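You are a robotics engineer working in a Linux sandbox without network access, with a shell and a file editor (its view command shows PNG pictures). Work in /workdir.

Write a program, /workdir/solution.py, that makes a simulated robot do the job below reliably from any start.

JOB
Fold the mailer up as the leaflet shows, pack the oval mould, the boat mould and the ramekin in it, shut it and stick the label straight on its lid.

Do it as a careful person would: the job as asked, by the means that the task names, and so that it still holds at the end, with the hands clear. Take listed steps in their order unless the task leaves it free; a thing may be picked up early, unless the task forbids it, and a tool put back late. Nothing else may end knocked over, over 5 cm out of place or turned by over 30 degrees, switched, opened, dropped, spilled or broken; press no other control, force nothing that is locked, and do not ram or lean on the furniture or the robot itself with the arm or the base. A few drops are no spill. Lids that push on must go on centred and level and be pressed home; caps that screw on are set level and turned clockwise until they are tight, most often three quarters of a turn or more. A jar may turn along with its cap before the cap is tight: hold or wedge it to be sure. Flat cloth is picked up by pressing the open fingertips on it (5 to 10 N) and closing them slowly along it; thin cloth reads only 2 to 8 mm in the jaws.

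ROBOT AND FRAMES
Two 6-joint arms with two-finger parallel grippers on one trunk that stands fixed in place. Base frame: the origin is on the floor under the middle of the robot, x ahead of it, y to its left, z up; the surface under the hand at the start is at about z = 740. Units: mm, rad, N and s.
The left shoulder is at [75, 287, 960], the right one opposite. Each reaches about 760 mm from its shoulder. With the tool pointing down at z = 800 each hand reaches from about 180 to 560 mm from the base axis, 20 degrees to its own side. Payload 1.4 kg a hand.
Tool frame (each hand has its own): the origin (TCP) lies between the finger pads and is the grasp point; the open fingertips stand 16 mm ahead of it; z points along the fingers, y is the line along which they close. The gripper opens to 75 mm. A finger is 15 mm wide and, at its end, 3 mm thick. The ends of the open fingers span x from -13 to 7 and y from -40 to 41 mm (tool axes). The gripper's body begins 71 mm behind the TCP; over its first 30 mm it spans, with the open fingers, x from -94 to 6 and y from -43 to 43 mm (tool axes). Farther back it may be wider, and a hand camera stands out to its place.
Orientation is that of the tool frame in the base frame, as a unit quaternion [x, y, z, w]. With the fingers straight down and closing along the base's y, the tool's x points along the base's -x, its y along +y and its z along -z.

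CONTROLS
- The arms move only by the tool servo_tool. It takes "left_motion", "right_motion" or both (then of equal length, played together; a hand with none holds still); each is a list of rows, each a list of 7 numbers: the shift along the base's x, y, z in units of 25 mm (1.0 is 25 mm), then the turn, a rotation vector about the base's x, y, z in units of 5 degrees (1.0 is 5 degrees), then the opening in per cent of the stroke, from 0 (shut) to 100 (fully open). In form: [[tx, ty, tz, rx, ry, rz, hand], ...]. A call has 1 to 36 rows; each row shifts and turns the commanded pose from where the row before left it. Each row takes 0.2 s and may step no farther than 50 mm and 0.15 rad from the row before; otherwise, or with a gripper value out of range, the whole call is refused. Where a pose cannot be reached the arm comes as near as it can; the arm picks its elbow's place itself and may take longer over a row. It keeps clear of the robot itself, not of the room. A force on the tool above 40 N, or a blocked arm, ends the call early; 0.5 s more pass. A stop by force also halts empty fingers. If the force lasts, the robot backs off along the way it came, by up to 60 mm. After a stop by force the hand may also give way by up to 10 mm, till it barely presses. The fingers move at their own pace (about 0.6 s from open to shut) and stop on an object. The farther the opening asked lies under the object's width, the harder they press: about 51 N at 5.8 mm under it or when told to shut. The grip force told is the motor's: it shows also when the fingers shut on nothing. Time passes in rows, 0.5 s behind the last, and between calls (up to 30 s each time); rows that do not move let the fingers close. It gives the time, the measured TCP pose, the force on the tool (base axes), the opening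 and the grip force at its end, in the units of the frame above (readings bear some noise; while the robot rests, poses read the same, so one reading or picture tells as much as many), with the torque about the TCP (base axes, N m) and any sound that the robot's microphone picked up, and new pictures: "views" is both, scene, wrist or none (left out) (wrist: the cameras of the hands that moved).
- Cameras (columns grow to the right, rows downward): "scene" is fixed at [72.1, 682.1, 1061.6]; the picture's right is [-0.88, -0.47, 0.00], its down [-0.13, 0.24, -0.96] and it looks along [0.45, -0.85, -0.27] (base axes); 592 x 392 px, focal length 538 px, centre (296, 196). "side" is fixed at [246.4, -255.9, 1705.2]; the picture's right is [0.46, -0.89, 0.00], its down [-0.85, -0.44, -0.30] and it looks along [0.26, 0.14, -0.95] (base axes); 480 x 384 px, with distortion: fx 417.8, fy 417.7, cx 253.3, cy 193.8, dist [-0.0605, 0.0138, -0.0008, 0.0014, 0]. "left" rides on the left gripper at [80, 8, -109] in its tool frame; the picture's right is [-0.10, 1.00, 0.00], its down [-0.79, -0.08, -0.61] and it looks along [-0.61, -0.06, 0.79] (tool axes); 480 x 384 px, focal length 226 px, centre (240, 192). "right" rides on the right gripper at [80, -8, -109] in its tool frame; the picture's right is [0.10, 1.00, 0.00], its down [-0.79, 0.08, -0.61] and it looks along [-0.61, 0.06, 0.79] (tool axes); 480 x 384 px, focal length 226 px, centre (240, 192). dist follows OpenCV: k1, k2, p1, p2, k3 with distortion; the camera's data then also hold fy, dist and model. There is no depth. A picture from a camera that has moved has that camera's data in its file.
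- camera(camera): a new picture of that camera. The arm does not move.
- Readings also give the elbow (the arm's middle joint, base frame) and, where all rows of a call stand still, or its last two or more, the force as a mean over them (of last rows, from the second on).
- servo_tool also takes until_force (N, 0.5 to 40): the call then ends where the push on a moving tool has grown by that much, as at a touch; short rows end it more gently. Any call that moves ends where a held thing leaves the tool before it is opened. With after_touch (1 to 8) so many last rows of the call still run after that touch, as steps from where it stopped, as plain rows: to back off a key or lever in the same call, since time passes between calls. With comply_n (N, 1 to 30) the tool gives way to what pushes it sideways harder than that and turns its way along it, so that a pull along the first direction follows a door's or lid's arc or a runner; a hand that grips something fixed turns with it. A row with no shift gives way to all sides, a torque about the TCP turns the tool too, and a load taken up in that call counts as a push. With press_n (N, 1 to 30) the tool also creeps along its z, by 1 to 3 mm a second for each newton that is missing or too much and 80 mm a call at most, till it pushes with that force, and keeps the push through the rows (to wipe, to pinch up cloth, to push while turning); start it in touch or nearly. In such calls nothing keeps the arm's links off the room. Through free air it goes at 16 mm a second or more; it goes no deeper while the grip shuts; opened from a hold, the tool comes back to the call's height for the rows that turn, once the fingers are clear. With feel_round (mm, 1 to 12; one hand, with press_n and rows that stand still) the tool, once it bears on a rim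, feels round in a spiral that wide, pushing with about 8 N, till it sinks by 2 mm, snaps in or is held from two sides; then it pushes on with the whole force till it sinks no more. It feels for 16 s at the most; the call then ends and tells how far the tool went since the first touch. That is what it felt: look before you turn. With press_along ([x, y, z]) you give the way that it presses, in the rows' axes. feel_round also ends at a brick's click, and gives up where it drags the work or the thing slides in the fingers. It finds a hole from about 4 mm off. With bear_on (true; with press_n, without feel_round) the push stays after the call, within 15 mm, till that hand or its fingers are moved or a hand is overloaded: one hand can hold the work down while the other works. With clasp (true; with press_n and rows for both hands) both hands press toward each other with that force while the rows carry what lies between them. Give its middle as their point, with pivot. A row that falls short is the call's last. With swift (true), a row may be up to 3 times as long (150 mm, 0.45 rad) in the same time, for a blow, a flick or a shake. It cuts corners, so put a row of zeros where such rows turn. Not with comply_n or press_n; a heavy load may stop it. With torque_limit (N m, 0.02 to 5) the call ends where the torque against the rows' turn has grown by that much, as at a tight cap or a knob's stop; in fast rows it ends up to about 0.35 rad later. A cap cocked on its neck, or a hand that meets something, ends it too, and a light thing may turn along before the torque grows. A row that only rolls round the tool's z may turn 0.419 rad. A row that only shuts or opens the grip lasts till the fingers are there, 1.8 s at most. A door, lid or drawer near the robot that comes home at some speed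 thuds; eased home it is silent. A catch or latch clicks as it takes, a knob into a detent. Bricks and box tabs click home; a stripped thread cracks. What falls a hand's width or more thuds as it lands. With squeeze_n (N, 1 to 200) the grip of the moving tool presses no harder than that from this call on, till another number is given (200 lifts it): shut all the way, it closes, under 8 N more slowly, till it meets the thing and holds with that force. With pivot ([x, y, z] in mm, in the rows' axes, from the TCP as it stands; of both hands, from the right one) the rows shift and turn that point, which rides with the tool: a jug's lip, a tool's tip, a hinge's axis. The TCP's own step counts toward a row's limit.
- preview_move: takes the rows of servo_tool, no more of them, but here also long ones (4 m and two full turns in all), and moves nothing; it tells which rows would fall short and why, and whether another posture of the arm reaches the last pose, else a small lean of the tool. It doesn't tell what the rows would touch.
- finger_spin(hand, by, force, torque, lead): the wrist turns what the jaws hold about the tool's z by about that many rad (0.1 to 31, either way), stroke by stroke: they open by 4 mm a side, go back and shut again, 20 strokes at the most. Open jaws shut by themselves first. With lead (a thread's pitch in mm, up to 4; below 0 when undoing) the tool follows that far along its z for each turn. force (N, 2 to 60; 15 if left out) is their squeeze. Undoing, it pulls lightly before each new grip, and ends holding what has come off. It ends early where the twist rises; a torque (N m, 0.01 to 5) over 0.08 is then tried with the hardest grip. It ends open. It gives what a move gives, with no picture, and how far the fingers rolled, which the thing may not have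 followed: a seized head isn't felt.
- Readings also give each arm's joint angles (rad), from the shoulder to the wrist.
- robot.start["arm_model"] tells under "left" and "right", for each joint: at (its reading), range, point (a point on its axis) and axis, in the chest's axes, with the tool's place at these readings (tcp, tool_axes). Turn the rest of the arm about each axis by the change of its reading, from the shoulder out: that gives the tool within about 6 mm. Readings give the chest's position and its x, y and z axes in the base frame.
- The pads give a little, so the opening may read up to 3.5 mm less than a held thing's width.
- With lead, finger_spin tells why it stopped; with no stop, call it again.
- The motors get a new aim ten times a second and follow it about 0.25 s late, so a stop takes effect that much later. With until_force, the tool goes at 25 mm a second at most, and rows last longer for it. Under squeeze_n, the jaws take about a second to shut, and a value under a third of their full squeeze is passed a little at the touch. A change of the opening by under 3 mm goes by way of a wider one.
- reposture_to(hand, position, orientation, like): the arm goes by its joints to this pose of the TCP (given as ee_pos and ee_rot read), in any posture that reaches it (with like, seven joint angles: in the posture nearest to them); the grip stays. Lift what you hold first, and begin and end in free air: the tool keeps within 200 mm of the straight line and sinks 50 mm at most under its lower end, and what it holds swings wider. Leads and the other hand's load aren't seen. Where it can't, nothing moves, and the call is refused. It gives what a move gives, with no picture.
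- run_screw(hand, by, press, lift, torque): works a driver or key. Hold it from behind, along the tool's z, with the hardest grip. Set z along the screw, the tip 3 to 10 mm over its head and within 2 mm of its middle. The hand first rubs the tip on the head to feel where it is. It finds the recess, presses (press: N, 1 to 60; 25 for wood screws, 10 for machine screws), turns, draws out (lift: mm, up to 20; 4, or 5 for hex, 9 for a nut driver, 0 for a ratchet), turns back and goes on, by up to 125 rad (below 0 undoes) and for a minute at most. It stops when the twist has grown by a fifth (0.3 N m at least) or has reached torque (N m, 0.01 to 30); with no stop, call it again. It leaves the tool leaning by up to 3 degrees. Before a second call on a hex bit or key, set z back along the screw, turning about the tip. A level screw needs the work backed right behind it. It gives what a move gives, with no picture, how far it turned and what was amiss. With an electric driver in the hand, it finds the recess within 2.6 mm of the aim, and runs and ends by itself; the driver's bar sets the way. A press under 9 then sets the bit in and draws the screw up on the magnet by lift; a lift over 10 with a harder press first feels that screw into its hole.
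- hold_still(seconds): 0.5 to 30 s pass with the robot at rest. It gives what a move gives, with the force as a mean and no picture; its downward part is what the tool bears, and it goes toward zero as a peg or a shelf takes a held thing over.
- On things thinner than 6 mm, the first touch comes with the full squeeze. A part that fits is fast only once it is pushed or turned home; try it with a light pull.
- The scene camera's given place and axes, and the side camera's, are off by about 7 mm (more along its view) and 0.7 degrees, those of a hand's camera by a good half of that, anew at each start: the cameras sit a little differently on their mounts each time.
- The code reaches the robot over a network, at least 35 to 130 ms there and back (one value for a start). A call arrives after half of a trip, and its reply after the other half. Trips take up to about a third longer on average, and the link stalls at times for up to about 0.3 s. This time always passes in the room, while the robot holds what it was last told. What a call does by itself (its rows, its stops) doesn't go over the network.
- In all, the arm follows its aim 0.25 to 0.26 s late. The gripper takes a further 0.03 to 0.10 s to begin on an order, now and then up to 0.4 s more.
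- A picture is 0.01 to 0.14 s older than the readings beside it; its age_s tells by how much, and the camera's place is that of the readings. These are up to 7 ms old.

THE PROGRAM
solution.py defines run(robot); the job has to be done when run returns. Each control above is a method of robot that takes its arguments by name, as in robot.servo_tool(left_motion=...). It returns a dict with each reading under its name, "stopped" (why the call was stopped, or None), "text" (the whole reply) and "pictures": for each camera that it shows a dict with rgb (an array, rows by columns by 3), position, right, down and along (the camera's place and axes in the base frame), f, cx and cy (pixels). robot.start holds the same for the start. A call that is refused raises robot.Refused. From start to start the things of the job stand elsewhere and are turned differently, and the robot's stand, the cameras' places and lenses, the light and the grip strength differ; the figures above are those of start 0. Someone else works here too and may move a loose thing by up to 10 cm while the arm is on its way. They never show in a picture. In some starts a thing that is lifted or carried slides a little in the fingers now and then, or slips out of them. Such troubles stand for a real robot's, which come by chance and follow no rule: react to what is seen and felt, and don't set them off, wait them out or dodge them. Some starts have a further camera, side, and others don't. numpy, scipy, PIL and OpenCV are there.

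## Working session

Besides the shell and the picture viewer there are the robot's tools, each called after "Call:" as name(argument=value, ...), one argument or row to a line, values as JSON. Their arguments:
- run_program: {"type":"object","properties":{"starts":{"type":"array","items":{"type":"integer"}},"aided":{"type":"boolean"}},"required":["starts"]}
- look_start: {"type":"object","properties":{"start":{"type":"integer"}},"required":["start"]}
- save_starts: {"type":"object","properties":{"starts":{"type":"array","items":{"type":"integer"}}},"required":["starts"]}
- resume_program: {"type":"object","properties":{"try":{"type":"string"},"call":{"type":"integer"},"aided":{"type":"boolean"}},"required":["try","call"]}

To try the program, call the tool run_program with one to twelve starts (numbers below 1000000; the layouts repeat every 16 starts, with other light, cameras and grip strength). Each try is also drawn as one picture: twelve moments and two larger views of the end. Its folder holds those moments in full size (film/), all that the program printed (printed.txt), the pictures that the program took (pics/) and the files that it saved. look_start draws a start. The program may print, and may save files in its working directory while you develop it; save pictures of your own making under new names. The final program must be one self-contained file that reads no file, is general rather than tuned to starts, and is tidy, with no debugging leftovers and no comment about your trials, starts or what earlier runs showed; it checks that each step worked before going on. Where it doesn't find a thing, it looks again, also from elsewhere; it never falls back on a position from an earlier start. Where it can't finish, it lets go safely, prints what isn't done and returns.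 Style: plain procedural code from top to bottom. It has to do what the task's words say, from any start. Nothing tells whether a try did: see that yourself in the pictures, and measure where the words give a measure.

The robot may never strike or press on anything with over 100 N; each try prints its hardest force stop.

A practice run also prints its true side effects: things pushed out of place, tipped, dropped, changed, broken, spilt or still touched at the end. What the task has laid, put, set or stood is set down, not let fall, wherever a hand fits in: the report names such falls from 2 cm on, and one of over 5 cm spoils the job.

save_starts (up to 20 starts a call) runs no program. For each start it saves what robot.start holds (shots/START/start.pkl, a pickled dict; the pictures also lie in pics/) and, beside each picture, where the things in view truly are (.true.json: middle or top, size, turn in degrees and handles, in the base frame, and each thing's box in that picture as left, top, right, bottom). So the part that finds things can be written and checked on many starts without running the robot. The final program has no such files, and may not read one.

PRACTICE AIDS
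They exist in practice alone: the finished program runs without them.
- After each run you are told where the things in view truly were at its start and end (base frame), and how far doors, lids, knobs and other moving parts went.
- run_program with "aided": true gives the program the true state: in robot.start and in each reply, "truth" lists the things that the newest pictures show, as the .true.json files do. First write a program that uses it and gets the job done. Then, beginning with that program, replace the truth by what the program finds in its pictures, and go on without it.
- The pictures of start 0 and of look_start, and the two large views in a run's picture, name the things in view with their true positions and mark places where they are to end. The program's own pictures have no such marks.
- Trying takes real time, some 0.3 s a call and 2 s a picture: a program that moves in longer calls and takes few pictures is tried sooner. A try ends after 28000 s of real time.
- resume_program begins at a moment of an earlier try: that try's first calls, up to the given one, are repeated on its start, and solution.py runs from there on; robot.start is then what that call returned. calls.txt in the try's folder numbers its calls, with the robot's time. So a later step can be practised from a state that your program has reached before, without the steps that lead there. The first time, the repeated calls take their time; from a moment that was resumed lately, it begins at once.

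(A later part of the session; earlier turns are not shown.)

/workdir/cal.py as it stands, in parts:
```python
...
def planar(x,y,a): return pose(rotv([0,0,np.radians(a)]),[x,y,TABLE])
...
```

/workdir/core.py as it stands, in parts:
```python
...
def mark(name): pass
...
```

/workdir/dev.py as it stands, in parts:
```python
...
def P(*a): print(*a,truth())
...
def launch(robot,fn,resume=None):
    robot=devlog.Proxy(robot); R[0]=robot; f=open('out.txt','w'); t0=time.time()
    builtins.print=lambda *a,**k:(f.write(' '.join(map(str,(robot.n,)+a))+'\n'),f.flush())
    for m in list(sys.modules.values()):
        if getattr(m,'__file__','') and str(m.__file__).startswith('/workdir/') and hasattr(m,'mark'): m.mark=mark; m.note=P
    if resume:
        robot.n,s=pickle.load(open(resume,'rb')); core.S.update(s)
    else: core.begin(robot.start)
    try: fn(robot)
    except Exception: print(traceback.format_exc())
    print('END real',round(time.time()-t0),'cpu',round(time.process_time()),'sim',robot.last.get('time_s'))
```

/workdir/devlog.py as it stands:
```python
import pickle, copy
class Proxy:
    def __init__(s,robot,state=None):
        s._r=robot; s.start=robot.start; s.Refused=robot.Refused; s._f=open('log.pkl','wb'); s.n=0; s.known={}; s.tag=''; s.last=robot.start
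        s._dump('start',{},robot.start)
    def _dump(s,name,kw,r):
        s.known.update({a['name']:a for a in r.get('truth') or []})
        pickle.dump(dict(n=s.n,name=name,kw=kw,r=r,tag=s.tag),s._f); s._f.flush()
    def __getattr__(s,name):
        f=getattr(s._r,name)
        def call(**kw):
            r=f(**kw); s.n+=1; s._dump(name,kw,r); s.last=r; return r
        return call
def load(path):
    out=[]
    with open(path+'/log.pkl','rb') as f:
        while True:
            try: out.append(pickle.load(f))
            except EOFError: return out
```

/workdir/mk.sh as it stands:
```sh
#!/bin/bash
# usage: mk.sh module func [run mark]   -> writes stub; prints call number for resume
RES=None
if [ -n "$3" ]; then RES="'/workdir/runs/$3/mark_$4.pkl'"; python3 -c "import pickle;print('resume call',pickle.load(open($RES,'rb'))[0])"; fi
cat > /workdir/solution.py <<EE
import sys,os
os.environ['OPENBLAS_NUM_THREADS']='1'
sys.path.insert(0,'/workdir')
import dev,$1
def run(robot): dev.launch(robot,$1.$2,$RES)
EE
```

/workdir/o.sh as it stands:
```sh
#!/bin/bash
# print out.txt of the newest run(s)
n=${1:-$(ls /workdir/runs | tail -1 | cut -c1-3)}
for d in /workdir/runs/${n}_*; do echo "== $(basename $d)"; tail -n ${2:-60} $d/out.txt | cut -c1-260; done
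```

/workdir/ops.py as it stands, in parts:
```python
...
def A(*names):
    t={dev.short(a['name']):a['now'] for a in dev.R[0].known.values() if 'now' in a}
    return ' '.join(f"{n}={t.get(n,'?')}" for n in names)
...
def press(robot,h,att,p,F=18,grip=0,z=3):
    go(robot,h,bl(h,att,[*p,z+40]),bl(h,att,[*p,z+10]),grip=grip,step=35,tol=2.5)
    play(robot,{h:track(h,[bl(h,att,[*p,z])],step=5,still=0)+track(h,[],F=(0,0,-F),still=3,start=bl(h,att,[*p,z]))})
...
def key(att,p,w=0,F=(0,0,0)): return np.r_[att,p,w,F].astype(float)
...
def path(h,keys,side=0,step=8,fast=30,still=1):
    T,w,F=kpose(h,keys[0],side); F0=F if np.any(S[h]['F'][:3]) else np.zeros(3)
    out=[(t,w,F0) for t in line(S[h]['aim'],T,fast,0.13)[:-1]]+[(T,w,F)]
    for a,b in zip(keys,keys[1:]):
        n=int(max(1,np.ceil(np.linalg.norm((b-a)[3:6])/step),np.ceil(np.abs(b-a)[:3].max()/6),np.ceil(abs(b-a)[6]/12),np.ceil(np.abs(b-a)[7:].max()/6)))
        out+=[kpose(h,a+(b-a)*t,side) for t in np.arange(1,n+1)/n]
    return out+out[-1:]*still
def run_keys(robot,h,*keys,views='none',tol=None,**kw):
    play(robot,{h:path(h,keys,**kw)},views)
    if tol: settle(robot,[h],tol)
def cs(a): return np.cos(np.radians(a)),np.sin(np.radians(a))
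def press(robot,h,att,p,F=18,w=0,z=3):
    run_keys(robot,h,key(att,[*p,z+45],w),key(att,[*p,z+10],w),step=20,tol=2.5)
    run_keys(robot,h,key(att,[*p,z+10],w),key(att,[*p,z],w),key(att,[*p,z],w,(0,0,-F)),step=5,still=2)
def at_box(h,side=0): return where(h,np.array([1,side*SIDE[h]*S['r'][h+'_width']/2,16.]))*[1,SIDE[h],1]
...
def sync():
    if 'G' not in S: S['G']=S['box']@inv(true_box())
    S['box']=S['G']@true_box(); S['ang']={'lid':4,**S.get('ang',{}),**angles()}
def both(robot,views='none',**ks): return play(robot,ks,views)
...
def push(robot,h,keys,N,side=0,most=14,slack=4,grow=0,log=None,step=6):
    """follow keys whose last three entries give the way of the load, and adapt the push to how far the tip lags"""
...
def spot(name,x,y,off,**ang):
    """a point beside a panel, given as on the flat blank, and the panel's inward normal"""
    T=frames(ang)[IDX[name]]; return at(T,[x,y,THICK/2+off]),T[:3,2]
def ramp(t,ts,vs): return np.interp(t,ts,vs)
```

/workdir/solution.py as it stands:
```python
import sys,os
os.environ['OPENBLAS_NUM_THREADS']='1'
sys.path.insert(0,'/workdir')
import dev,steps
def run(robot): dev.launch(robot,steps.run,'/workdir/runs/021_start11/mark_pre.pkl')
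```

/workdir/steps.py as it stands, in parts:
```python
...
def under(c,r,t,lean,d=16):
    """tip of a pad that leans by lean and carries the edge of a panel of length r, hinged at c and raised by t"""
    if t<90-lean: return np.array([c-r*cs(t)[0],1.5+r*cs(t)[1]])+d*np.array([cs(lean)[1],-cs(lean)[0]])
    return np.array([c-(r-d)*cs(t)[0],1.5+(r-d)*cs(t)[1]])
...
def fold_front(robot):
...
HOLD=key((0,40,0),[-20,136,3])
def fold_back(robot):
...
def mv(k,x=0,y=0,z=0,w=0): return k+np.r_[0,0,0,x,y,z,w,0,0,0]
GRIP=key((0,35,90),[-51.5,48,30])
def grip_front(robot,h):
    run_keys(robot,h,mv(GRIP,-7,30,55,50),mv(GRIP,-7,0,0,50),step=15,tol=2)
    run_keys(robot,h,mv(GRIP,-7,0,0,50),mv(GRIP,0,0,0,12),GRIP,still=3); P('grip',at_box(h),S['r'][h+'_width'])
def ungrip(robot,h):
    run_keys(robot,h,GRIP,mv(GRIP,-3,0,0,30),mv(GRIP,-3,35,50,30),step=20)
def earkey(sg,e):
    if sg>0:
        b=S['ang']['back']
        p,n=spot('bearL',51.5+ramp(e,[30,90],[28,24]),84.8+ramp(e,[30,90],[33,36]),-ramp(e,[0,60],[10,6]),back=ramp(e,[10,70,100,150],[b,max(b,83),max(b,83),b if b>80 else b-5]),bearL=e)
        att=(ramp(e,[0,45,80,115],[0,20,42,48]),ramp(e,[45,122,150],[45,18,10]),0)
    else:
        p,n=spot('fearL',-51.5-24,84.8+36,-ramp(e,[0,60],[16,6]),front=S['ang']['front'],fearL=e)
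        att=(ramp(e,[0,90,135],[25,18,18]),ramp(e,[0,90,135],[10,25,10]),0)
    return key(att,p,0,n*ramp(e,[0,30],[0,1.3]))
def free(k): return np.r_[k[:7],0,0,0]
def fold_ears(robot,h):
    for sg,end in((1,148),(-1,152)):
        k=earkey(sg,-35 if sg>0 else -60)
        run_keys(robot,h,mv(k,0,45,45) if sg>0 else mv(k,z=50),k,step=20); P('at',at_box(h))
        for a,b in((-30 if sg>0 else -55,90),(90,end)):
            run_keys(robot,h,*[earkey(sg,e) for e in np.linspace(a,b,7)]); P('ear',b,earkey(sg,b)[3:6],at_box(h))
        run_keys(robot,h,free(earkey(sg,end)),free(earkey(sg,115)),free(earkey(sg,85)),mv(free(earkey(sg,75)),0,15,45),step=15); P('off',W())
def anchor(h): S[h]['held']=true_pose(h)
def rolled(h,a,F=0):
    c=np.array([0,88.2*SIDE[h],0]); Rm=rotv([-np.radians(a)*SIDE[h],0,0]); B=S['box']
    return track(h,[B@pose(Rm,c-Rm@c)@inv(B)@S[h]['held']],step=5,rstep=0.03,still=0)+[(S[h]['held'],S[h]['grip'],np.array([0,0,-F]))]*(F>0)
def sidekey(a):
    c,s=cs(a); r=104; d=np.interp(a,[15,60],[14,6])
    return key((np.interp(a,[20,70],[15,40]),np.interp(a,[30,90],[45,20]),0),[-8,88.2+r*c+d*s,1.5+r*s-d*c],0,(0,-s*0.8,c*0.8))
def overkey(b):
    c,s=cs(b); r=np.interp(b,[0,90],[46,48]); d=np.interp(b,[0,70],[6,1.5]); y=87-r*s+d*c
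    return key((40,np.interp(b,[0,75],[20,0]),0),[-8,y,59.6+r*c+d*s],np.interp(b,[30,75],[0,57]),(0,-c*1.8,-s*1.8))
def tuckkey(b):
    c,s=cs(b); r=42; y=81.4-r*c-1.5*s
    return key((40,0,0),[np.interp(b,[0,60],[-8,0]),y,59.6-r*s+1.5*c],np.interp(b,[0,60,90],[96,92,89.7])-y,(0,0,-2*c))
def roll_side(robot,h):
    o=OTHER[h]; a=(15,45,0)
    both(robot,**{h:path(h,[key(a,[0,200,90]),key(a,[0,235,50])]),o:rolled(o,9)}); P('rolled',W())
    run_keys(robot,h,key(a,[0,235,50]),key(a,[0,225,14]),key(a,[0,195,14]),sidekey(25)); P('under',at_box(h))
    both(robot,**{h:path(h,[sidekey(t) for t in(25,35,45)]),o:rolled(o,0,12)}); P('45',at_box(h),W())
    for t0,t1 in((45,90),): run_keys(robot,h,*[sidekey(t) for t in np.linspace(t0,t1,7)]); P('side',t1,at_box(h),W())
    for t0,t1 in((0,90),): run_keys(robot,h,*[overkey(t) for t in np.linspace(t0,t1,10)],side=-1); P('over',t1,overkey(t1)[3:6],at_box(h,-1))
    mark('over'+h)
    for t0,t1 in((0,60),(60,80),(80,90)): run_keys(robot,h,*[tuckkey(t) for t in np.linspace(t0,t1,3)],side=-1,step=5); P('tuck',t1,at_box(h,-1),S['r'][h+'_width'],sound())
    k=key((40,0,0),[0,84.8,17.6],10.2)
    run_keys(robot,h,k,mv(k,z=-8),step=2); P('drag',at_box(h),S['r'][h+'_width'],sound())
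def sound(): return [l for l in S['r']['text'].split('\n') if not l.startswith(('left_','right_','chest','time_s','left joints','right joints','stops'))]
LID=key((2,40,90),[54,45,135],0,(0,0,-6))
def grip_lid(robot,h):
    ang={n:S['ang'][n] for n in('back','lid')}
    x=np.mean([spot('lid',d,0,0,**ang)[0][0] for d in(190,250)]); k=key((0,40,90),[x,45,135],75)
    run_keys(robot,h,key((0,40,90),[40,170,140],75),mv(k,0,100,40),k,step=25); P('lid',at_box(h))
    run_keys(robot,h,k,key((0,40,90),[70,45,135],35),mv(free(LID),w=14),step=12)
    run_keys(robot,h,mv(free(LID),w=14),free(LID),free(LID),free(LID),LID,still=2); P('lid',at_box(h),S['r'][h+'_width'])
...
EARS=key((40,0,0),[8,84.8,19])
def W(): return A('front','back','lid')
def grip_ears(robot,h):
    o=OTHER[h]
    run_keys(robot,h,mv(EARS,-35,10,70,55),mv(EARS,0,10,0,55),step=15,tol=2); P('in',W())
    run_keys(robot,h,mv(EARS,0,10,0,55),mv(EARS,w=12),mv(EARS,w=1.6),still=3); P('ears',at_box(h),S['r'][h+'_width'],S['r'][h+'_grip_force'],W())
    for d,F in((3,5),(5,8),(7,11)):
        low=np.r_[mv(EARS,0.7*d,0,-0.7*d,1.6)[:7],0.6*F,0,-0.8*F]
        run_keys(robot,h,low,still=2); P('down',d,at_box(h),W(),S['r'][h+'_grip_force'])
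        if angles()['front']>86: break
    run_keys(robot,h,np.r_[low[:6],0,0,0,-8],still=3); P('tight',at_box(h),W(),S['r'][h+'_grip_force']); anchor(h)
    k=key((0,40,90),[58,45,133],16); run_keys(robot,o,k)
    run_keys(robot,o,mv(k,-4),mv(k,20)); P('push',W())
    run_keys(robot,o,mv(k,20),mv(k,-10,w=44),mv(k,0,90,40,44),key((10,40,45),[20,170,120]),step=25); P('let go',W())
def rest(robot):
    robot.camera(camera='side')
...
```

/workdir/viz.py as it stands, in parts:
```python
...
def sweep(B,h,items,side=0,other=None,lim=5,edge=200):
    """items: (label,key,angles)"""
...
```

View /workdir/runs/038_start11/film.png

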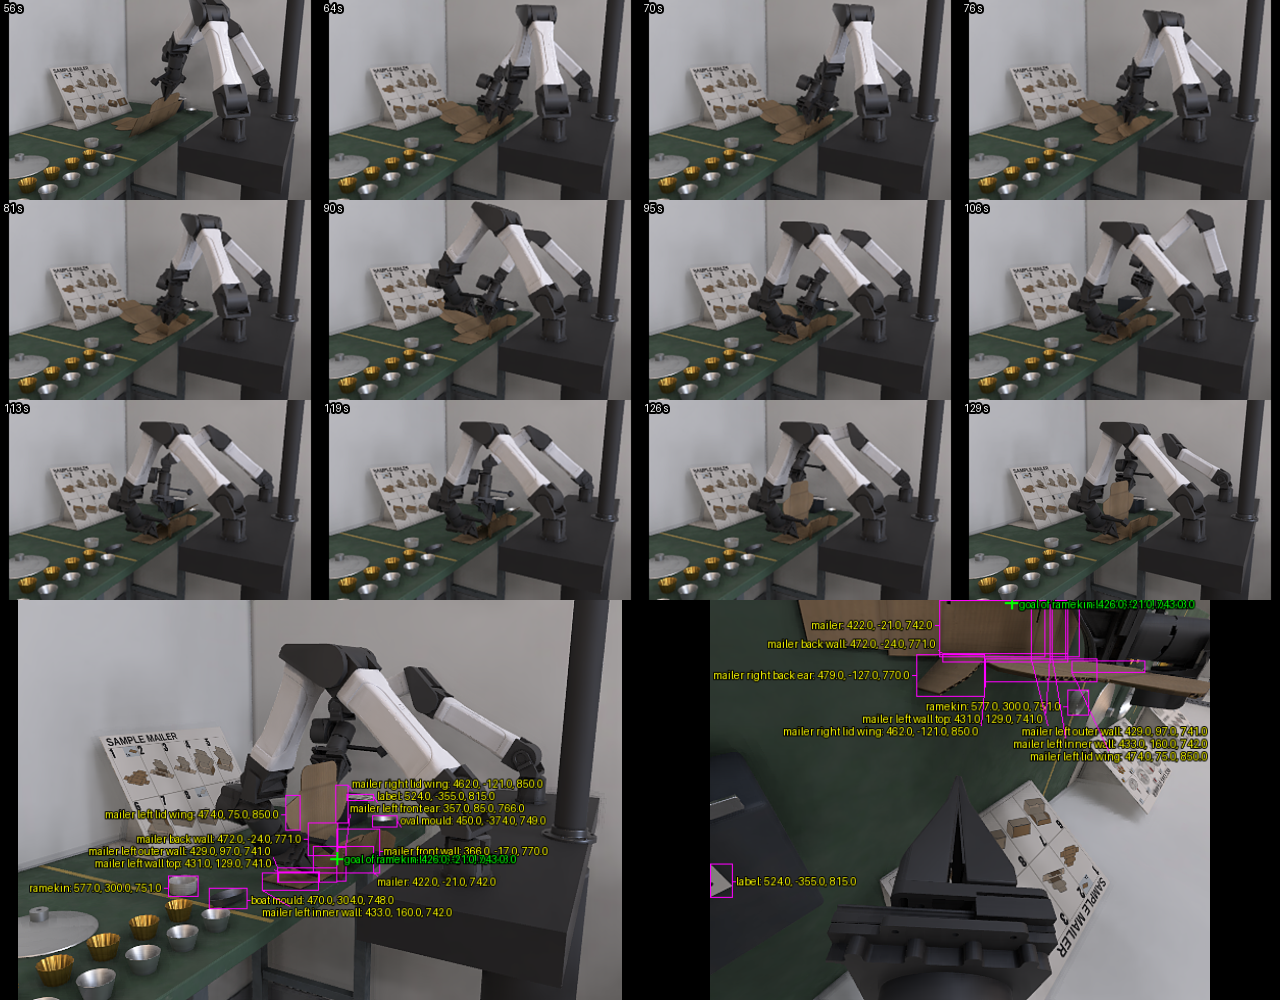

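```bash
cd /workdir && python3 - <<'E'
import devlog
L=devlog.load('runs/038_start11')
for e in L[-8:]:
    r=e['r']; print(e['n'],r['time_s'],r['right_ft_force'],r['left_ft_force'],{a['name'][7:]:a['now'] for a in r['truth'] if 'now' in a and a['name'][7:] in('back wall','lid','front wall','right back ear','left back ear')})
E
```

```text
63 115.5 [6.7, 1.6, 15.8] [-0.8, 1.4, 28.7] {'back wall': 148.8, 'lid': 1.5, 'right back ear': -27.8, 'front wall': 84.6, 'left back ear': -27.8}
64 116.5 [5.2, 0.4, 16.8] [-1.3, 2.4, 29.4] {'back wall': 150.0, 'lid': 1.5, 'right back ear': -32.1, 'front wall': 84.6, 'left back ear': -32.1}
65 117.5 [5.9, 1.8, 17.1] [-0.3, 1.9, 29.6] {'back wall': 151.5, 'lid': -1.0, 'right back ear': -37.3, 'front wall': 84.5, 'left back ear': -37.3}
66 118.5 [5.3, 0.4, 19.7] [-2.0, 1.3, 28.9] {'back wall': 153.6, 'lid': -5.2, 'right back ear': -45.2, 'front wall': 84.5}
67 119.5 [3.4, 0.4, 19.0] [-1.0, 2.5, 29.0] {'back wall': 156.4, 'lid': -7.8, 'right back ear': -55.3, 'front wall': 79.8}
68 120.5 [0.2, 0.1, 29.6] [-1.5, 1.2, 29.0] {'back wall': 161.9, 'right back ear': -71.9, 'lid': -17.7, 'front wall': 79.7}
69 126.2 [-11.6, -1.0, -2.0] [-2.1, 2.1, 28.0] {'left back ear': -36.3, 'lid': -2.5, 'front wall': 79.8}
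70 128.6 [-11.8, 2.6, -0.9] [-1.3, 3.1, 29.0] {'left back ear': -36.3, 'right back ear': -36.3, 'front wall': 79.8, 'back wall': 94.1}
```

```bash
cd /workdir && cat > exp8.py <<'E'
from steps import *
def run(robot):
    robot.camera(camera='side'); sync()
    press(robot,R,HOLD[:3],[15,136],25); P('hold',W())
    run_keys(robot,L,mv(HOLD,z=15),mv(HOLD,-30,30,60),key((18,20,90),[-95,28,80],25),step=20); P('lifted',W())
    def arc(t):
        x,z=under(-51.5,57,t,18,11); c,s=cs(t)
        return key((18,20,90),[x-1.5*s,28,z-1.5*c],np.interp(t,[72,80,120,150],[15,25,25,15]),(s,0,c))
    run_keys(robot,L,key((18,20,90),[-95,28,80],25),mv(free(arc(72)),-10),side=-1)
    push(robot,L,[arc(t) for t in (72,72,95,118,132)],3,side=-1,most=4.5); P('front',at_box(L,-1))
    for t,N in((148,10),(160,16),(165,20),(165,24),(165,28),(165,32),(165,36)):
        k=arc(t); k[7:]=[0.2*N,0,-N]; run_keys(robot,L,k,side=-1,still=3); P(N,at_box(L,-1),S['r']['left_ft_force'],W())
    run_keys(robot,L,*[free(arc(t)) for t in (150,130,110,90,70)],key((18,20,90),[-80,28,80],25),side=-1,step=15); P('off',W())
E
./mk.sh exp8 run 038_start11 back
```

```text
resume call 70
```

Call:
resume_program(
  try="038_start11",
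  call=70,
  aided=true,
)

```text
start 11: the program ran to its end; ended at 162 s after 19 calls; force stops 0; side effects: sb box right side is still touched; picture: runs/039_start11/film.png
truly, at the start (base frame, mm): mailer middle [427.0, -25.0, 741.0], turned -90.0 degrees; oval mould middle [450.0, -374.0, 749.0], turned -26.0 degrees; mailer inside top [431.0, -25.0, 743.0], turned -90.0 degrees; boat mould middle [470.0, 304.0, 748.0], turned 167.0 degrees; ramekin middle [577.0, 300.0, 751.0], turned 129.0 degrees; label middle [524.0, -355.0, 815.0], turned -90.0 degrees; mailer right front ear middle [348.0, -132.0, 741.0], turned to -0.0 degrees (shut 90.0, open 0.0); mailer left front ear middle [348.0, 83.0, 741.0], turned to -0.0 degrees (shut 90.0, open 0.0); mailer right wall top middle [427.0, -174.0, 741.0], turned to -0.0 degrees (shut 90.0, open 0.0); mailer right outer wall middle [427.0, -142.0, 741.0], turned to -0.0 degrees (shut 90.0, open 0.0); mailer right inner wall middle [427.0, -206.0, 741.0], turned to -0.0 degrees (shut 90.0, open 0.0); mailer left wall top middle [427.0, 125.0, 741.0], turned to -0.0 degrees (shut 90.0, open 0.0); mailer left outer wall middle [427.0, 93.0, 741.0], turned to -0.0 degrees (shut 90.0, open 0.0); mailer left inner wall middle [427.0, 157.0, 741.0], turned to -0.0 degrees (shut 90.0, open 0.0); mailer front wall middle [347.0, -24.0, 741.0], turned to -0.0 degrees (shut 90.0, open 0.0); mailer right back ear middle [506.0, -132.0, 741.0], turned to 0.0 degrees (shut 90.0, open 0.0)
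truly, at the end (base frame, mm): mailer middle [423.0, -20.0, 742.0], turned -94.0 degrees; oval mould middle [450.0, -374.0, 749.0], turned -26.0 degrees; mailer inside top [427.0, -21.0, 743.0], turned -94.0 degrees; boat mould middle [470.0, 304.0, 748.0], turned 167.0 degrees; ramekin middle [577.0, 300.0, 751.0], turned 129.0 degrees; label middle [524.0, -355.0, 815.0], turned -90.0 degrees; mailer right wall top middle [414.0, -170.0, 742.0], turned to 1.2 degrees (shut 90.0, open 0.0); mailer right outer wall middle [416.0, -138.0, 741.0], turned to -0.0 degrees (shut 90.0, open 0.0); mailer right inner wall middle [412.0, -201.0, 742.0], turned to 0.0 degrees (shut 90.0, open 0.0); mailer right back ear middle [480.0, -127.0, 770.0], turned to -35.9 degrees (shut 90.0, open 0.0); mailer front wall middle [369.0, -17.0, 770.0], turned to 84.2 degrees (shut 90.0, open 0.0); mailer left front ear middle [360.0, 85.0, 767.0], turned to -44.7 degrees (shut 90.0, open 0.0); mailer right front ear middle [347.0, -116.0, 767.0], turned to -44.7 degrees (shut 90.0, open 0.0); mailer right lid wing middle [464.0, -121.0, 850.0], turned to -0.0 degrees (shut 90.0, open 0.0); mailer lid middle [471.0, -23.0, 849.0], turned to -2.6 degrees (shut 90.0, open 0.0); mailer left lid wing middle [477.0, 74.0, 850.0], turned to -0.0 degrees (shut 90.0, open 0.0)
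truly, parts that move: mailer right front ear turns from 90 (shut) to 0 (open) degrees: -0 at the start, -78.9 to -0 on the way, -44.7 at the end; mailer left front ear turns from 90 (shut) to 0 (open) degrees: -0 at the start, -78.9 to -0 on the way, -44.7 at the end; mailer right wall top turns from 90 (shut) to 0 (open) degrees: -0 at the start, -0 to 1.2 on the way, 1.2 at the end; mailer right outer wall turns from 90 (shut) to 0 (open) degrees: -0 at the start, -0.1 to 0.9 on the way, -0 at the end; mailer right inner wall turns from 90 (shut) to 0 (open) degrees: -0 at the start, -0 to -0 on the way, 0 at the end; mailer left wall top turns from 90 (shut) to 0 (open) degrees: -0 at the start, -0.1 to 1.8 on the way, 1.8 at the end; mailer left outer wall turns from 90 (shut) to 0 (open) degrees: -0 at the start, -0.2 to 1.1 on the way, 0.1 at the end; mailer left inner wall turns from 90 (shut) to 0 (open) degrees: -0 at the start, -0.1 to -0 on the way, -0.1 at the end
```

```bash
cd /workdir && ./o.sh
```

```text
== 039_start11
75 hold front=80.2 back=93.8 lid=? Lbear=-36 Lfear=-42 Ltop=2 Rbear=-36 Rfear=-42 @[423.0, -20.0, 741.0] -4 t0
76 lifted front=80.2 back=93.7 lid=? back=94 front=80 @[423.0, -20.0, 742.0] -4 t0
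81 front [-23.5  26.2  38.3] front=130 lid=-3 @[423.0, -20.0, 742.0] -4 t0
82 10 [-15.7  29.   21.2] [-6.1, 2.4, 9.5] front=153.6 back=93.6 lid=-2.6 Lfear=-50 Rfear=-50 front=154 @[423.0, -20.0, 741.0] -4 t0
83 16 [-13.6  30.   14.8] [-6.3, 2.5, 16.7] front=161.2 back=93.5 lid=-2.6 Lfear=-71 Rfear=-71 front=161 @[423.0, -20.0, 741.0] -4 t0
84 20 [-13.3  30.9  12.9] [-10.0, 5.8, 24.5] front=162.9 back=93.5 lid=-2.6 Lfear=-78 Rfear=-78 front=163 @[423.0, -20.0, 741.0] -4 t0
85 24 [-14.3  32.   10.2] [-8.7, 2.9, 27.2] front=163.1 back=93.5 lid=-2.6  @[423.0, -20.0, 741.0] -4 t0
86 28 [-14.4  33.5   8. ] [-7.7, 2.6, 29.9] front=163.4 back=93.5 lid=-2.6  @[423.0, -20.0, 741.0] -4 t0
87 32 [-16.4  35.3   6.1] [-9.4, 3.2, 33.5] front=163.6 back=93.5 lid=-2.6  @[423.0, -20.0, 741.0] -4 t0
88 STOP stopped in row 3 (left hand): the arm was blocked; the commanded pose 
88 36 [-12.7  29.5  15.8] [-2.1, 1.5, 6.3] front=161.6 back=93.5 lid=-2.6  @[423.0, -20.0, 741.0] -4 t0
89 off front=84.2 back=93.5 lid=-2.6 Lfear=-45 Rfear=-45 front=84 @[423.0, -20.0, 742.0] -4 t0
89 END real 34 cpu 2 sim 161.9
```

```bash
cd /workdir && sed -i "s/    print('END real'/    mark('end'); print('END real'/" dev.py && cat > exp8.py <<'E'
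from steps import *
def run(robot):
    robot.camera(camera='side'); sync()
    press(robot,R,HOLD[:3],[15,136],25); P('hold',W())
    a=(18,20,90)
    run_keys(robot,L,mv(HOLD,z=15),mv(HOLD,-30,30,60),key(a,[-60,28,90],60),key(a,[-60,28,46],60),step=20); P('lifted',W())
    for x in (-20,-14,-8,-88,-96,-104,-20,-10):
        run_keys(robot,L,key(a,[x,28,46],60),still=2,fast=8); robot.camera(camera='side'); P('push',x,W())
        run_keys(robot,L,key(a,[-56,28,46],60),still=3,fast=8); robot.camera(camera='side'); P('  free',W())
E
./mk.sh exp8 run 038_start11 back
```

```text
resume call 70
```

Call:
resume_program(
  try="038_start11",
  call=70,
  aided=true,
)

```text
start 11: the program ran to its end; ended at 178 s after 38 calls; force stops 0; side effects: sb box right side is still touched; picture: runs/040_start11/film.png
truly, at the start (base frame, mm): mailer middle [427.0, -25.0, 741.0], turned -90.0 degrees; oval mould middle [450.0, -374.0, 749.0], turned -26.0 degrees; mailer inside top [431.0, -25.0, 743.0], turned -90.0 degrees; boat mould middle [470.0, 304.0, 748.0], turned 167.0 degrees; ramekin middle [577.0, 300.0, 751.0], turned 129.0 degrees; label middle [524.0, -355.0, 815.0], turned -90.0 degrees; mailer right front ear middle [348.0, -132.0, 741.0], turned to -0.0 degrees (shut 90.0, open 0.0); mailer left front ear middle [348.0, 83.0, 741.0], turned to -0.0 degrees (shut 90.0, open 0.0); mailer right wall top middle [427.0, -174.0, 741.0], turned to -0.0 degrees (shut 90.0, open 0.0); mailer right outer wall middle [427.0, -142.0, 741.0], turned to -0.0 degrees (shut 90.0, open 0.0); mailer right inner wall middle [427.0, -206.0, 741.0], turned to -0.0 degrees (shut 90.0, open 0.0); mailer left wall top middle [427.0, 125.0, 741.0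], turned to -0.0 degrees (shut 90.0, open 0.0); mailer left outer wall middle [427.0, 93.0, 741.0], turned to -0.0 degrees (shut 90.0, open 0.0); mailer left inner wall middle [427.0, 157.0, 741.0], turned to -0.0 degrees (shut 90.0, open 0.0); mailer front wall middle [347.0, -24.0, 741.0], turned to -0.0 degrees (shut 90.0, open 0.0); mailer right back ear middle [506.0, -132.0, 741.0], turned to 0.0 degrees (shut 90.0, open 0.0)
truly, at the end (base frame, mm): mailer middle [423.0, -20.0, 742.0], turned -94.0 degrees; oval mould middle [450.0, -374.0, 749.0], turned -26.0 degrees; mailer inside top [427.0, -21.0, 743.0], turned -94.0 degrees; boat mould middle [470.0, 304.0, 748.0], turned 167.0 degrees; ramekin middle [577.0, 300.0, 751.0], turned 129.0 degrees; label middle [524.0, -355.0, 815.0], turned -90.0 degrees; mailer right wall top middle [414.0, -170.0, 741.0], turned to 1.2 degrees (shut 90.0, open 0.0); mailer right outer wall middle [416.0, -138.0, 741.0], turned to -0.1 degrees (shut 90.0, open 0.0); mailer right inner wall middle [412.0, -201.0, 742.0], turned to 0.0 degrees (shut 90.0, open 0.0); mailer front wall middle [373.0, -17.0, 770.0], turned to 93.8 degrees (shut 90.0, open 0.0); mailer right back ear middle [479.0, -127.0, 770.0], turned to -35.9 degrees (shut 90.0, open 0.0); mailer left front ear middle [365.0, 85.0, 770.0], turned to -41.4 degrees (shut 90.0, open 0.0); mailer right front ear middle [352.0, -118.0, 770.0], turned to -42.0 degrees (shut 90.0, open 0.0); mailer right lid wing middle [464.0, -121.0, 850.0], turned to -0.0 degrees (shut 90.0, open 0.0); mailer left outer wall middle [430.0, 97.0, 742.0], turned to -0.0 degrees (shut 90.0, open 0.0); mailer back wall middle [473.0, -23.0, 771.0], turned to 93.6 degrees (shut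 90.0, open 0.0)
truly, parts that move: mailer right front ear turns from 90 (shut) to 0 (open) degrees: -0 at the start, -42 to -0 on the way, -42 at the end; mailer left front ear turns from 90 (shut) to 0 (open) degrees: -0 at the start, -42 to -0 on the way, -41.4 at the end; mailer right wall top turns from 90 (shut) to 0 (open) degrees: -0 at the start, -0 to 1.2 on the way, 1.2 at the end; mailer right outer wall turns from 90 (shut) to 0 (open) degrees: -0 at the start, -0.1 to 1 on the way, -0.1 at the end; mailer right inner wall turns from 90 (shut) to 0 (open) degrees: -0 at the start, -0 to -0 on the way, 0 at the end; mailer left wall top turns from 90 (shut) to 0 (open) degrees: -0 at the start, -0 to 1.8 on the way, 1.8 at the end; mailer left outer wall turns from 90 (shut) to 0 (open) degrees: -0 at the start, -0.2 to -0 on the way, -0 at the end; mailer left inner wall turns from 90 (shut) to 0 (open) degrees: -0 at the start, -0.1 to -0 on the way, -0.1 at the end
```

```bash
cd /workdir && ./o.sh | cut -c1-70
```

```text
== 040_start11
75 hold front=80.2 back=93.8 lid=? Lbear=-36 Lfear=-42 Ltop=2 Rbear=-3
76 lifted front=80.2 back=93.7 lid=? back=94 front=80 @[423.0, -20.0, 
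78 push -20 front=93.0 back=93.7 lid=-2.6 front=93 lid=-3 @[423.0, -20
80   free front=93.0 back=93.7 lid=-2.6  @[423.0, -20.0, 742.0] -4 t0
82 push -14 front=103.6 back=93.7 lid=-2.6 front=104 @[423.0, -20.0, 7
84   free front=93.8 back=93.7 lid=-2.6 front=94 @[423.0, -20.0, 742.0
86 push -8 front=112.1 back=93.7 lid=-2.6 front=112 @[423.0, -20.0, 74
88   free front=93.8 back=93.7 lid=-2.6 front=94 @[423.0, -20.0, 742.0
90 push -88 front=80.8 back=93.7 lid=-2.6 front=81 @[423.0, -20.0, 742
92   free front=80.8 back=93.7 lid=-2.6  @[423.0, -20.0, 742.0] -4 t0
94 push -96 front=76.6 back=93.7 lid=-2.6 front=77 @[423.0, -20.0, 742
96   free front=78.0 back=93.7 lid=-2.6  @[423.0, -20.0, 742.0] -4 t0
98 push -104 front=71.7 back=93.7 lid=-2.6 front=72 @[423.0, -20.0, 74
100   free front=78.0 back=93.7 lid=-2.6 front=78 @[423.0, -20.0, 742.
102 push -20 front=92.3 back=93.7 lid=-2.6 front=92 @[423.0, -20.0, 74
104   free front=92.3 back=93.6 lid=-2.6  @[423.0, -20.0, 742.0] -4 t0
106 push -10 front=106.8 back=93.6 lid=-2.6 front=107 @[423.0, -20.0, 
108   free front=93.8 back=93.6 lid=-2.6 front=94 @[423.0, -20.0, 742.
108 MARK end
108 END real 57 cpu 1 sim None
```

```bash
cd /workdir
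python3 - <<'E'
s=open('steps.py').read()
a=s.index('def earkey'); b=s.index('def free(')
s=s[:a]+'''def earkey(sg,e):
    if sg>0:
        p,n=spot('bearL',51.5+ramp(e,[30,90],[28,24]),84.8+ramp(e,[30,90],[33,36]),-ramp(e,[-60,0,60],[14,10,6]),back=ramp(e,[-60,0,90,120,155],[84,90,89,84,79]),bearL=e)
        att=(ramp(e,[0,45,80,115],[0,20,42,48]),ramp(e,[45,122,150],[45,18,10]),0)
    else:
        p,n=spot('fearL',-51.5-24,84.8+36,-ramp(e,[-60,0,60],[16,14,6]),front=90,fearL=e)
        att=(ramp(e,[0,90,135],[25,18,18]),ramp(e,[0,90,135],[10,25,10]),0)
    return key(att,p,0,n*ramp(e,[0,30],[0,1.3]))
'''+s[b:]
a=s.index('def fold_ears'); b=s.index('def anchor')
s=s[:a]+'''def fold_ears(robot,h):
    for sg,end in((-1,155),(1,152)):
        k=earkey(sg,-62)
        run_keys(robot,h,*([key((0,45,0),[60,165,90]),mv(k,10,55,50),mv(k,10)] if sg>0 else [mv(k,z=55)]),k,step=20); P('at',at_box(h))
        for a,b in((-58,90),(90,end)):
            run_keys(robot,h,*[earkey(sg,e) for e in np.linspace(a,b,9 if b==90 else 6)],step=12); P('ear',b,earkey(sg,b)[3:6],at_box(h))
        run_keys(robot,h,free(earkey(sg,end)),free(earkey(sg,115)),free(earkey(sg,85)),mv(free(earkey(sg,72)),0,15,45),step=15); P('off',W())
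def nudge_back(robot,h):
    k=key((0,45,0),[62,55,150])
    run_keys(robot,h,key((15,45,0),[20,165,110]),mv(k,60,100,0),mv(k,60),step=25)
    run_keys(robot,h,mv(k,60),k,step=12,still=2); P('nudge',at_box(h),W())
    run_keys(robot,h,mv(k,20),mv(k,20,100),step=25)
'''+s[b:]
a=s.index('def roll_side'); b=s.index('def sound')
s=s[:a]+'''def roll_side(robot,h):
    o=OTHER[h]; a=(20,40,0)
    both(robot,**{h:path(h,[key(a,[0,215,130]),key(a,[0,232,85])]),o:rolled(o,17)}); P('rolled',W())
    run_keys(robot,h,key(a,[0,232,85]),key(a,[0,220,58]),key(a,[0,188,56]),sidekey(42),step=12); P('under',at_box(h))
    both(robot,**{h:path(h,[sidekey(t) for t in(42,51,60)]),o:rolled(o,0,8)}); P('60',at_box(h),W())
    run_keys(robot,h,*[sidekey(t) for t in np.linspace(60,90,5)]); P('side',at_box(h),W())
    run_keys(robot,h,*[overkey(t) for t in np.linspace(0,90,10)],side=-1); P('over',overkey(90)[3:6],at_box(h,-1))
    mark('over'+h)
    for t0,t1 in((0,60),(60,80),(80,90)): run_keys(robot,h,*[tuckkey(t) for t in np.linspace(t0,t1,3)],side=-1,step=5); P('tuck',t1,at_box(h,-1),S['r'][h+'_width'],sound())
    k=key((40,0,0),[0,84.8,17.6],7)
    run_keys(robot,h,k,still=3); P('shut',at_box(h),S['r'][h+'_width'],sound())
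    run_keys(robot,h,k,mv(k,z=-8,w=7),step=2); P('drag',at_box(h),S['r'][h+'_width'],sound())
    run_keys(robot,h,mv(k,z=-6,w=15),mv(k,z=65,w=15),step=20,still=2); P('off',sound())
    k=key((25,0,0),[0,83.5,61],2)
    run_keys(robot,h,mv(k,z=15),k,np.r_[k[:7],0,0,-8],still=2); P('press',at_box(h),sound())
    run_keys(robot,h,np.r_[k[:7],0,0,-16],still=2); P('press',at_box(h),sound())
    run_keys(robot,h,mv(k,z=15),mv(k,-20,60,40)); P('up',sound())
'''+s[b:]
a=s.index('LID=key')
s=s[:a]+'''def W(): return A('front','back','lid')
def run(robot):
    robot.camera(camera='side')
    fold_front(robot); mark('front'); fold_back(robot); mark('back'); ears(robot)
def ears(robot):
    robot.camera(camera='side'); sync()
    run_keys(robot,R,key((0,45,0),[100,175,120]),key((0,35,60),[-30,150,130]),step=25)
    grip_front(robot,R); run_keys(robot,L,mv(HOLD,z=15),mv(HOLD,-20,20,80)); sync(); fold_ears(robot,L); mark('earsL')
    ungrip(robot,R); run_keys(robot,R,key((15,35,30),[-60,170,100])); sync(); grip_front(robot,L); sync(); fold_ears(robot,R); mark('ears'); sides(robot)
def sides(robot):
    robot.camera(camera='side'); sync()
    nudge_back(robot,R); sync(); anchor(L); roll_side(robot,R); mark('sideR')
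    ungrip(robot,L); run_keys(robot,L,key((15,35,30),[-60,170,100])); sync(); grip_front(robot,R); sync(); anchor(R); roll_side(robot,L); mark('sideL')
'''
s=s.replace("np.interp(a,[30,90],[45,20])","np.interp(a,[45,90],[40,20])")
open('steps.py','w').write(s)
E
cat > t1.py <<'E'
from steps import *
import viz
B=planar(424,-19,-2); S['box']=B
base=dict(front=90,back=92,lid=-3,fearL=-42,fearR=-42,bearL=-36,bearR=-36)
k=earkey(1,-62)
viz.sweep(B,L,[('ap%d'%i,x,base) for i,x in enumerate([key((0,45,0),[60,165,90]),mv(k,10,55,50),mv(k,10,35,32),mv(k,10,20,18),mv(k,10),k])]+[(e,earkey(1,e),{**base,'fearL':80,'bearL':max(e,-36),'back':ramp(e,[-60,0,90,120,155],[92,92,89,84,79])}) for e in(-40,0,45,90,120,152)],other=GRIP,lim=6)
k=earkey(-1,-62)
viz.sweep(B,L,[(e,earkey(-1,e),{**base,'fearL':max(e,-42)}) for e in(-62,-40,0,45,90,120,155)],other=GRIP,lim=6)
E
python3 t1.py; ./mk.sh steps ears 038_start11 back
```

```text
ap0:   LR 
ap1:   LR 
ap2:   LR 
ap3:   LR 
ap4:   LR 
ap5:   LR 
-40: f+/bearL=1 f-/bearL=3  LR 
0: f+/bearL=5 f-/bearL=5  LR 
45: f-/bearL=1 f+/bearL=1  LR 
90: f-/bearL=0 f-/fearL=1 f+/bearL=3 f+/fearL=4  LR 
120: f+/fearL=1 f-/bearL=2 f+/bearL=4  LR 
152: f-/bearL=1 f+/bearL=2  LR 
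-62:   LR 
-40: f+/fearL=2 f-/fearL=4  LR 
0: f-/fearL=4 f+/fearL=4  LR 
45: f-/fearL=2 f+/fearL=4  LR 
90: f-/wingL=-5 body/wingL=-2 f-/fearL=0 f+/fearL=3 f+/wingL=4  LR 
120: f-/fearL=-5 f+/wingL=-3 f-/wingL=-3 body/lid=-0 body/wingL=-0 f+/fearL=1  LR 
155: f-/fearL=-7 f+/fearL=-5 f+/front=3 f-/front=3  LR 
resume call 70
```

```bash
cd /workdir && cat > t1.py <<'E'
from steps import *
import viz
B=planar(400,-19,-2); S['box']=B
base=dict(front=90,back=93,lid=0,fearL=-42,fearR=-42,bearL=-36,bearR=-36)
def fk_(e,f):
    k=earkey(-1,e); k[:3]=f(e); return k
for nm,f in dict(a=lambda e:(ramp(e,[0,90,135],[25,30,22]),ramp(e,[0,90,135],[10,20,10]),0),b=lambda e:(ramp(e,[0,90,135],[20,10,0]),ramp(e,[0,60],[20,30]),90),c=lambda e:(ramp(e,[0,90,135],[20,10,5]),ramp(e,[0,60,155],[20,35,25]),80)).items():
  print(nm)
  viz.sweep(B,L,[(e,fk_(e,f),{**base,'fearL':max(e,-42)}) for e in(-62,-40,0,45,70,90,120,140,155)],other=GRIP,lim=9)
E
python3 t1.py
```

```text
a
-62:   LR 
-40: f+/fearL=2 f-/fearL=4  LR 
0: f-/fearL=4 f+/fearL=4  LR 
45: f-/fearL=3 f+/fearL=4  LR 
70: f-/fearL=2 f+/fearL=3  LR 
90: f-/fearL=0 f+/fearL=3  LR 
120: f-/fearL=-7 f+/fearL=1 f+/wingL=2 f-/wingL=2 body/wingL=4 body/lid=5 f-/lid=7  LR 
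140: f-/fearL=-10 f+/fearL=-5 f-/lid=3 f+/lid=4 f+/wingL=4 f-/wingL=4 body/wingL=6 f+/front=7 body/lid=7 f-/front=8  LR 
155: f+/fearL=-8 f-/fearL=-8 f+/front=0 f-/front=1  LR 
b
-62:   LR 
-40: f+/fearL=7  LR 
0: f+/fearL=9  LR 
45: f+/fearL=2 f-/fearL=4  LR 
70: f+/fearL=-1 f-/fearL=-0  LR 
90: f-/fearL=-2 f+/fearL=-2  LR 
120: f-/fearL=-3 f+/fearL=-2  LR 
140: f-/fearL=-2 f+/fearL=0 j5/flap=8  LR f-/f-=24
155: f-/fearL=-1 f+/fearL=2 f-/front=5  LR f-/f-=18 f-/f+=20 f+/f-=20 body/f-=20 body/f+=20
c
-62:   LR 
-40: f+/fearL=7  LR 
0:   LR 
45: f+/fearL=2 f-/fearL=4  LR 
70: f-/fearL=0 f+/fearL=0  LR 
90: f-/fearL=-2 f+/fearL=-1  LR 
120: f-/fearL=-3 f+/fearL=-1  LR 
140: f-/fearL=-2 f+/fearL=1 f-/front=9  LR body/f+=14 body/f-=16 f-/f-=21 body/body=22
155: f-/fearL=-2 f+/fearL=2 f-/front=3  LR body/f+=7 body/f-=8 f-/f-=11 body/body=14 f-/f+=18 f-/body=19 f+/f-=20 f+/body=20
```

```bash
cd /workdir && sed -i 's/att=(ramp(e,\[0,90,135\],\[25,18,18\]),ramp(e,\[0,90,135\],\[10,25,10\]),0)/att=(ramp(e,[0,90,135],[20,12,6]),ramp(e,[0,60],[20,30]),90)/' steps.py && sed -i "s/-ramp(e,\[-60,0,60\],\[16,14,6\]),front=90/-ramp(e,[-60,0,60],[14,9,6]),front=90/" steps.py && grep -c "20,12,6" steps.py
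```

```text
1
```

Call:
resume_program(
  try="038_start11",
  call=70,
  aided=true,
)

```text
start 11: the program ran to its end; ended at 304 s after 67 calls; force stops 1, the hardest at 40 N; side effects: sb box front is still touched; picture: runs/041_start11/film.png
truly, at the start (base frame, mm): mailer middle [427.0, -25.0, 741.0], turned -90.0 degrees; oval mould middle [450.0, -374.0, 749.0], turned -26.0 degrees; mailer inside top [431.0, -25.0, 743.0], turned -90.0 degrees; boat mould middle [470.0, 304.0, 748.0], turned 167.0 degrees; ramekin middle [577.0, 300.0, 751.0], turned 129.0 degrees; label middle [524.0, -355.0, 815.0], turned -90.0 degrees; mailer right front ear middle [348.0, -132.0, 741.0], turned to -0.0 degrees (shut 90.0, open 0.0); mailer left front ear middle [348.0, 83.0, 741.0], turned to -0.0 degrees (shut 90.0, open 0.0); mailer right wall top middle [427.0, -174.0, 741.0], turned to -0.0 degrees (shut 90.0, open 0.0); mailer right outer wall middle [427.0, -142.0, 741.0], turned to -0.0 degrees (shut 90.0, open 0.0); mailer right inner wall middle [427.0, -206.0, 741.0], turned to -0.0 degrees (shut 90.0, open 0.0); mailer left wall top middle [427.0, 125.0, 741.0], turned to -0.0 degrees (shut 90.0, open 0.0); mailer left outer wall middle [427.0, 93.0, 741.0], turned to -0.0 degrees (shut 90.0, open 0.0); mailer left inner wall middle [427.0, 157.0, 741.0], turned to -0.0 degrees (shut 90.0, open 0.0); mailer front wall middle [347.0, -24.0, 741.0], turned to -0.0 degrees (shut 90.0, open 0.0); mailer right back ear middle [506.0, -132.0, 741.0], turned to 0.0 degrees (shut 90.0, open 0.0)
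truly, at the end (base frame, mm): mailer middle [422.0, -19.0, 741.0], turned -91.0 degrees; oval mould middle [450.0, -374.0, 749.0], turned -26.0 degrees; mailer inside top [426.0, -19.0, 743.0], turned -91.0 degrees; boat mould middle [470.0, 304.0, 748.0], turned 167.0 degrees; ramekin middle [577.0, 300.0, 751.0], turned 129.0 degrees; label middle [524.0, -355.0, 815.0], turned -90.0 degrees; mailer right front ear middle [391.0, -110.0, 769.0], turned to 73.1 degrees (shut 90.0, open 0.0); mailer front wall middle [371.0, -18.0, 770.0], turned to 91.1 degrees (shut 90.0, open 0.0); mailer right outer wall middle [420.0, -137.0, 742.0], turned to 0.9 degrees (shut 90.0, open 0.0); mailer left front ear middle [394.0, 71.0, 769.0], turned to 77.6 degrees (shut 90.0, open 0.0); mailer left inner wall middle [425.0, 158.0, 759.0], turned to -0.7 degrees (shut 90.0, open 0.0); mailer right wall top middle [419.0, -168.0, 744.0], turned to 33.6 degrees (shut 90.0, open 0.0); mailer left wall top middle [425.0, 130.0, 744.0], turned to 27.7 degrees (shut 90.0, open 0.0); mailer left lid wing middle [514.0, 77.0, 842.0], turned to -0.0 degrees (shut 90.0, open 0.0); mailer left outer wall middle [424.0, 98.0, 742.0], turned to 0.9 degrees (shut 90.0, open 0.0); mailer right back ear middle [479.0, -128.0, 768.0], turned to 4.7 degrees (shut 90.0, open 0.0)
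truly, parts that move: mailer right front ear turns from 90 (shut) to 0 (open) degrees: -0 at the start, -42 to 164 on the way, 73.1 at the end; mailer left front ear turns from 90 (shut) to 0 (open) degrees: -0 at the start, -42 to 164.1 on the way, 77.6 at the end; mailer right wall top turns from 90 (shut) to 0 (open) degrees: -0 at the start, -0 to 33.6 on the way, 33.6 at the end; mailer right outer wall turns from 90 (shut) to 0 (open) degrees: -0 at the start, -0 to 6.2 on the way, 0.9 at the end; mailer right inner wall turns from 90 (shut) to 0 (open) degrees: -0 at the start, -0.2 to 6.4 on the way, -0.2 at the end; mailer left wall top turns from 90 (shut) to 0 (open) degrees: -0 at the start, -0 to 27.8 on the way, 27.7 at the end; mailer left outer wall turns from 90 (shut) to 0 (open) degrees: -0 at the start, -0.2 to 3.8 on the way, 0.9 at the end; mailer left inner wall turns from 90 (shut) to 0 (open) degrees: -0 at the start, -0.7 to 7.1 on the way, -0.7 at the end
```

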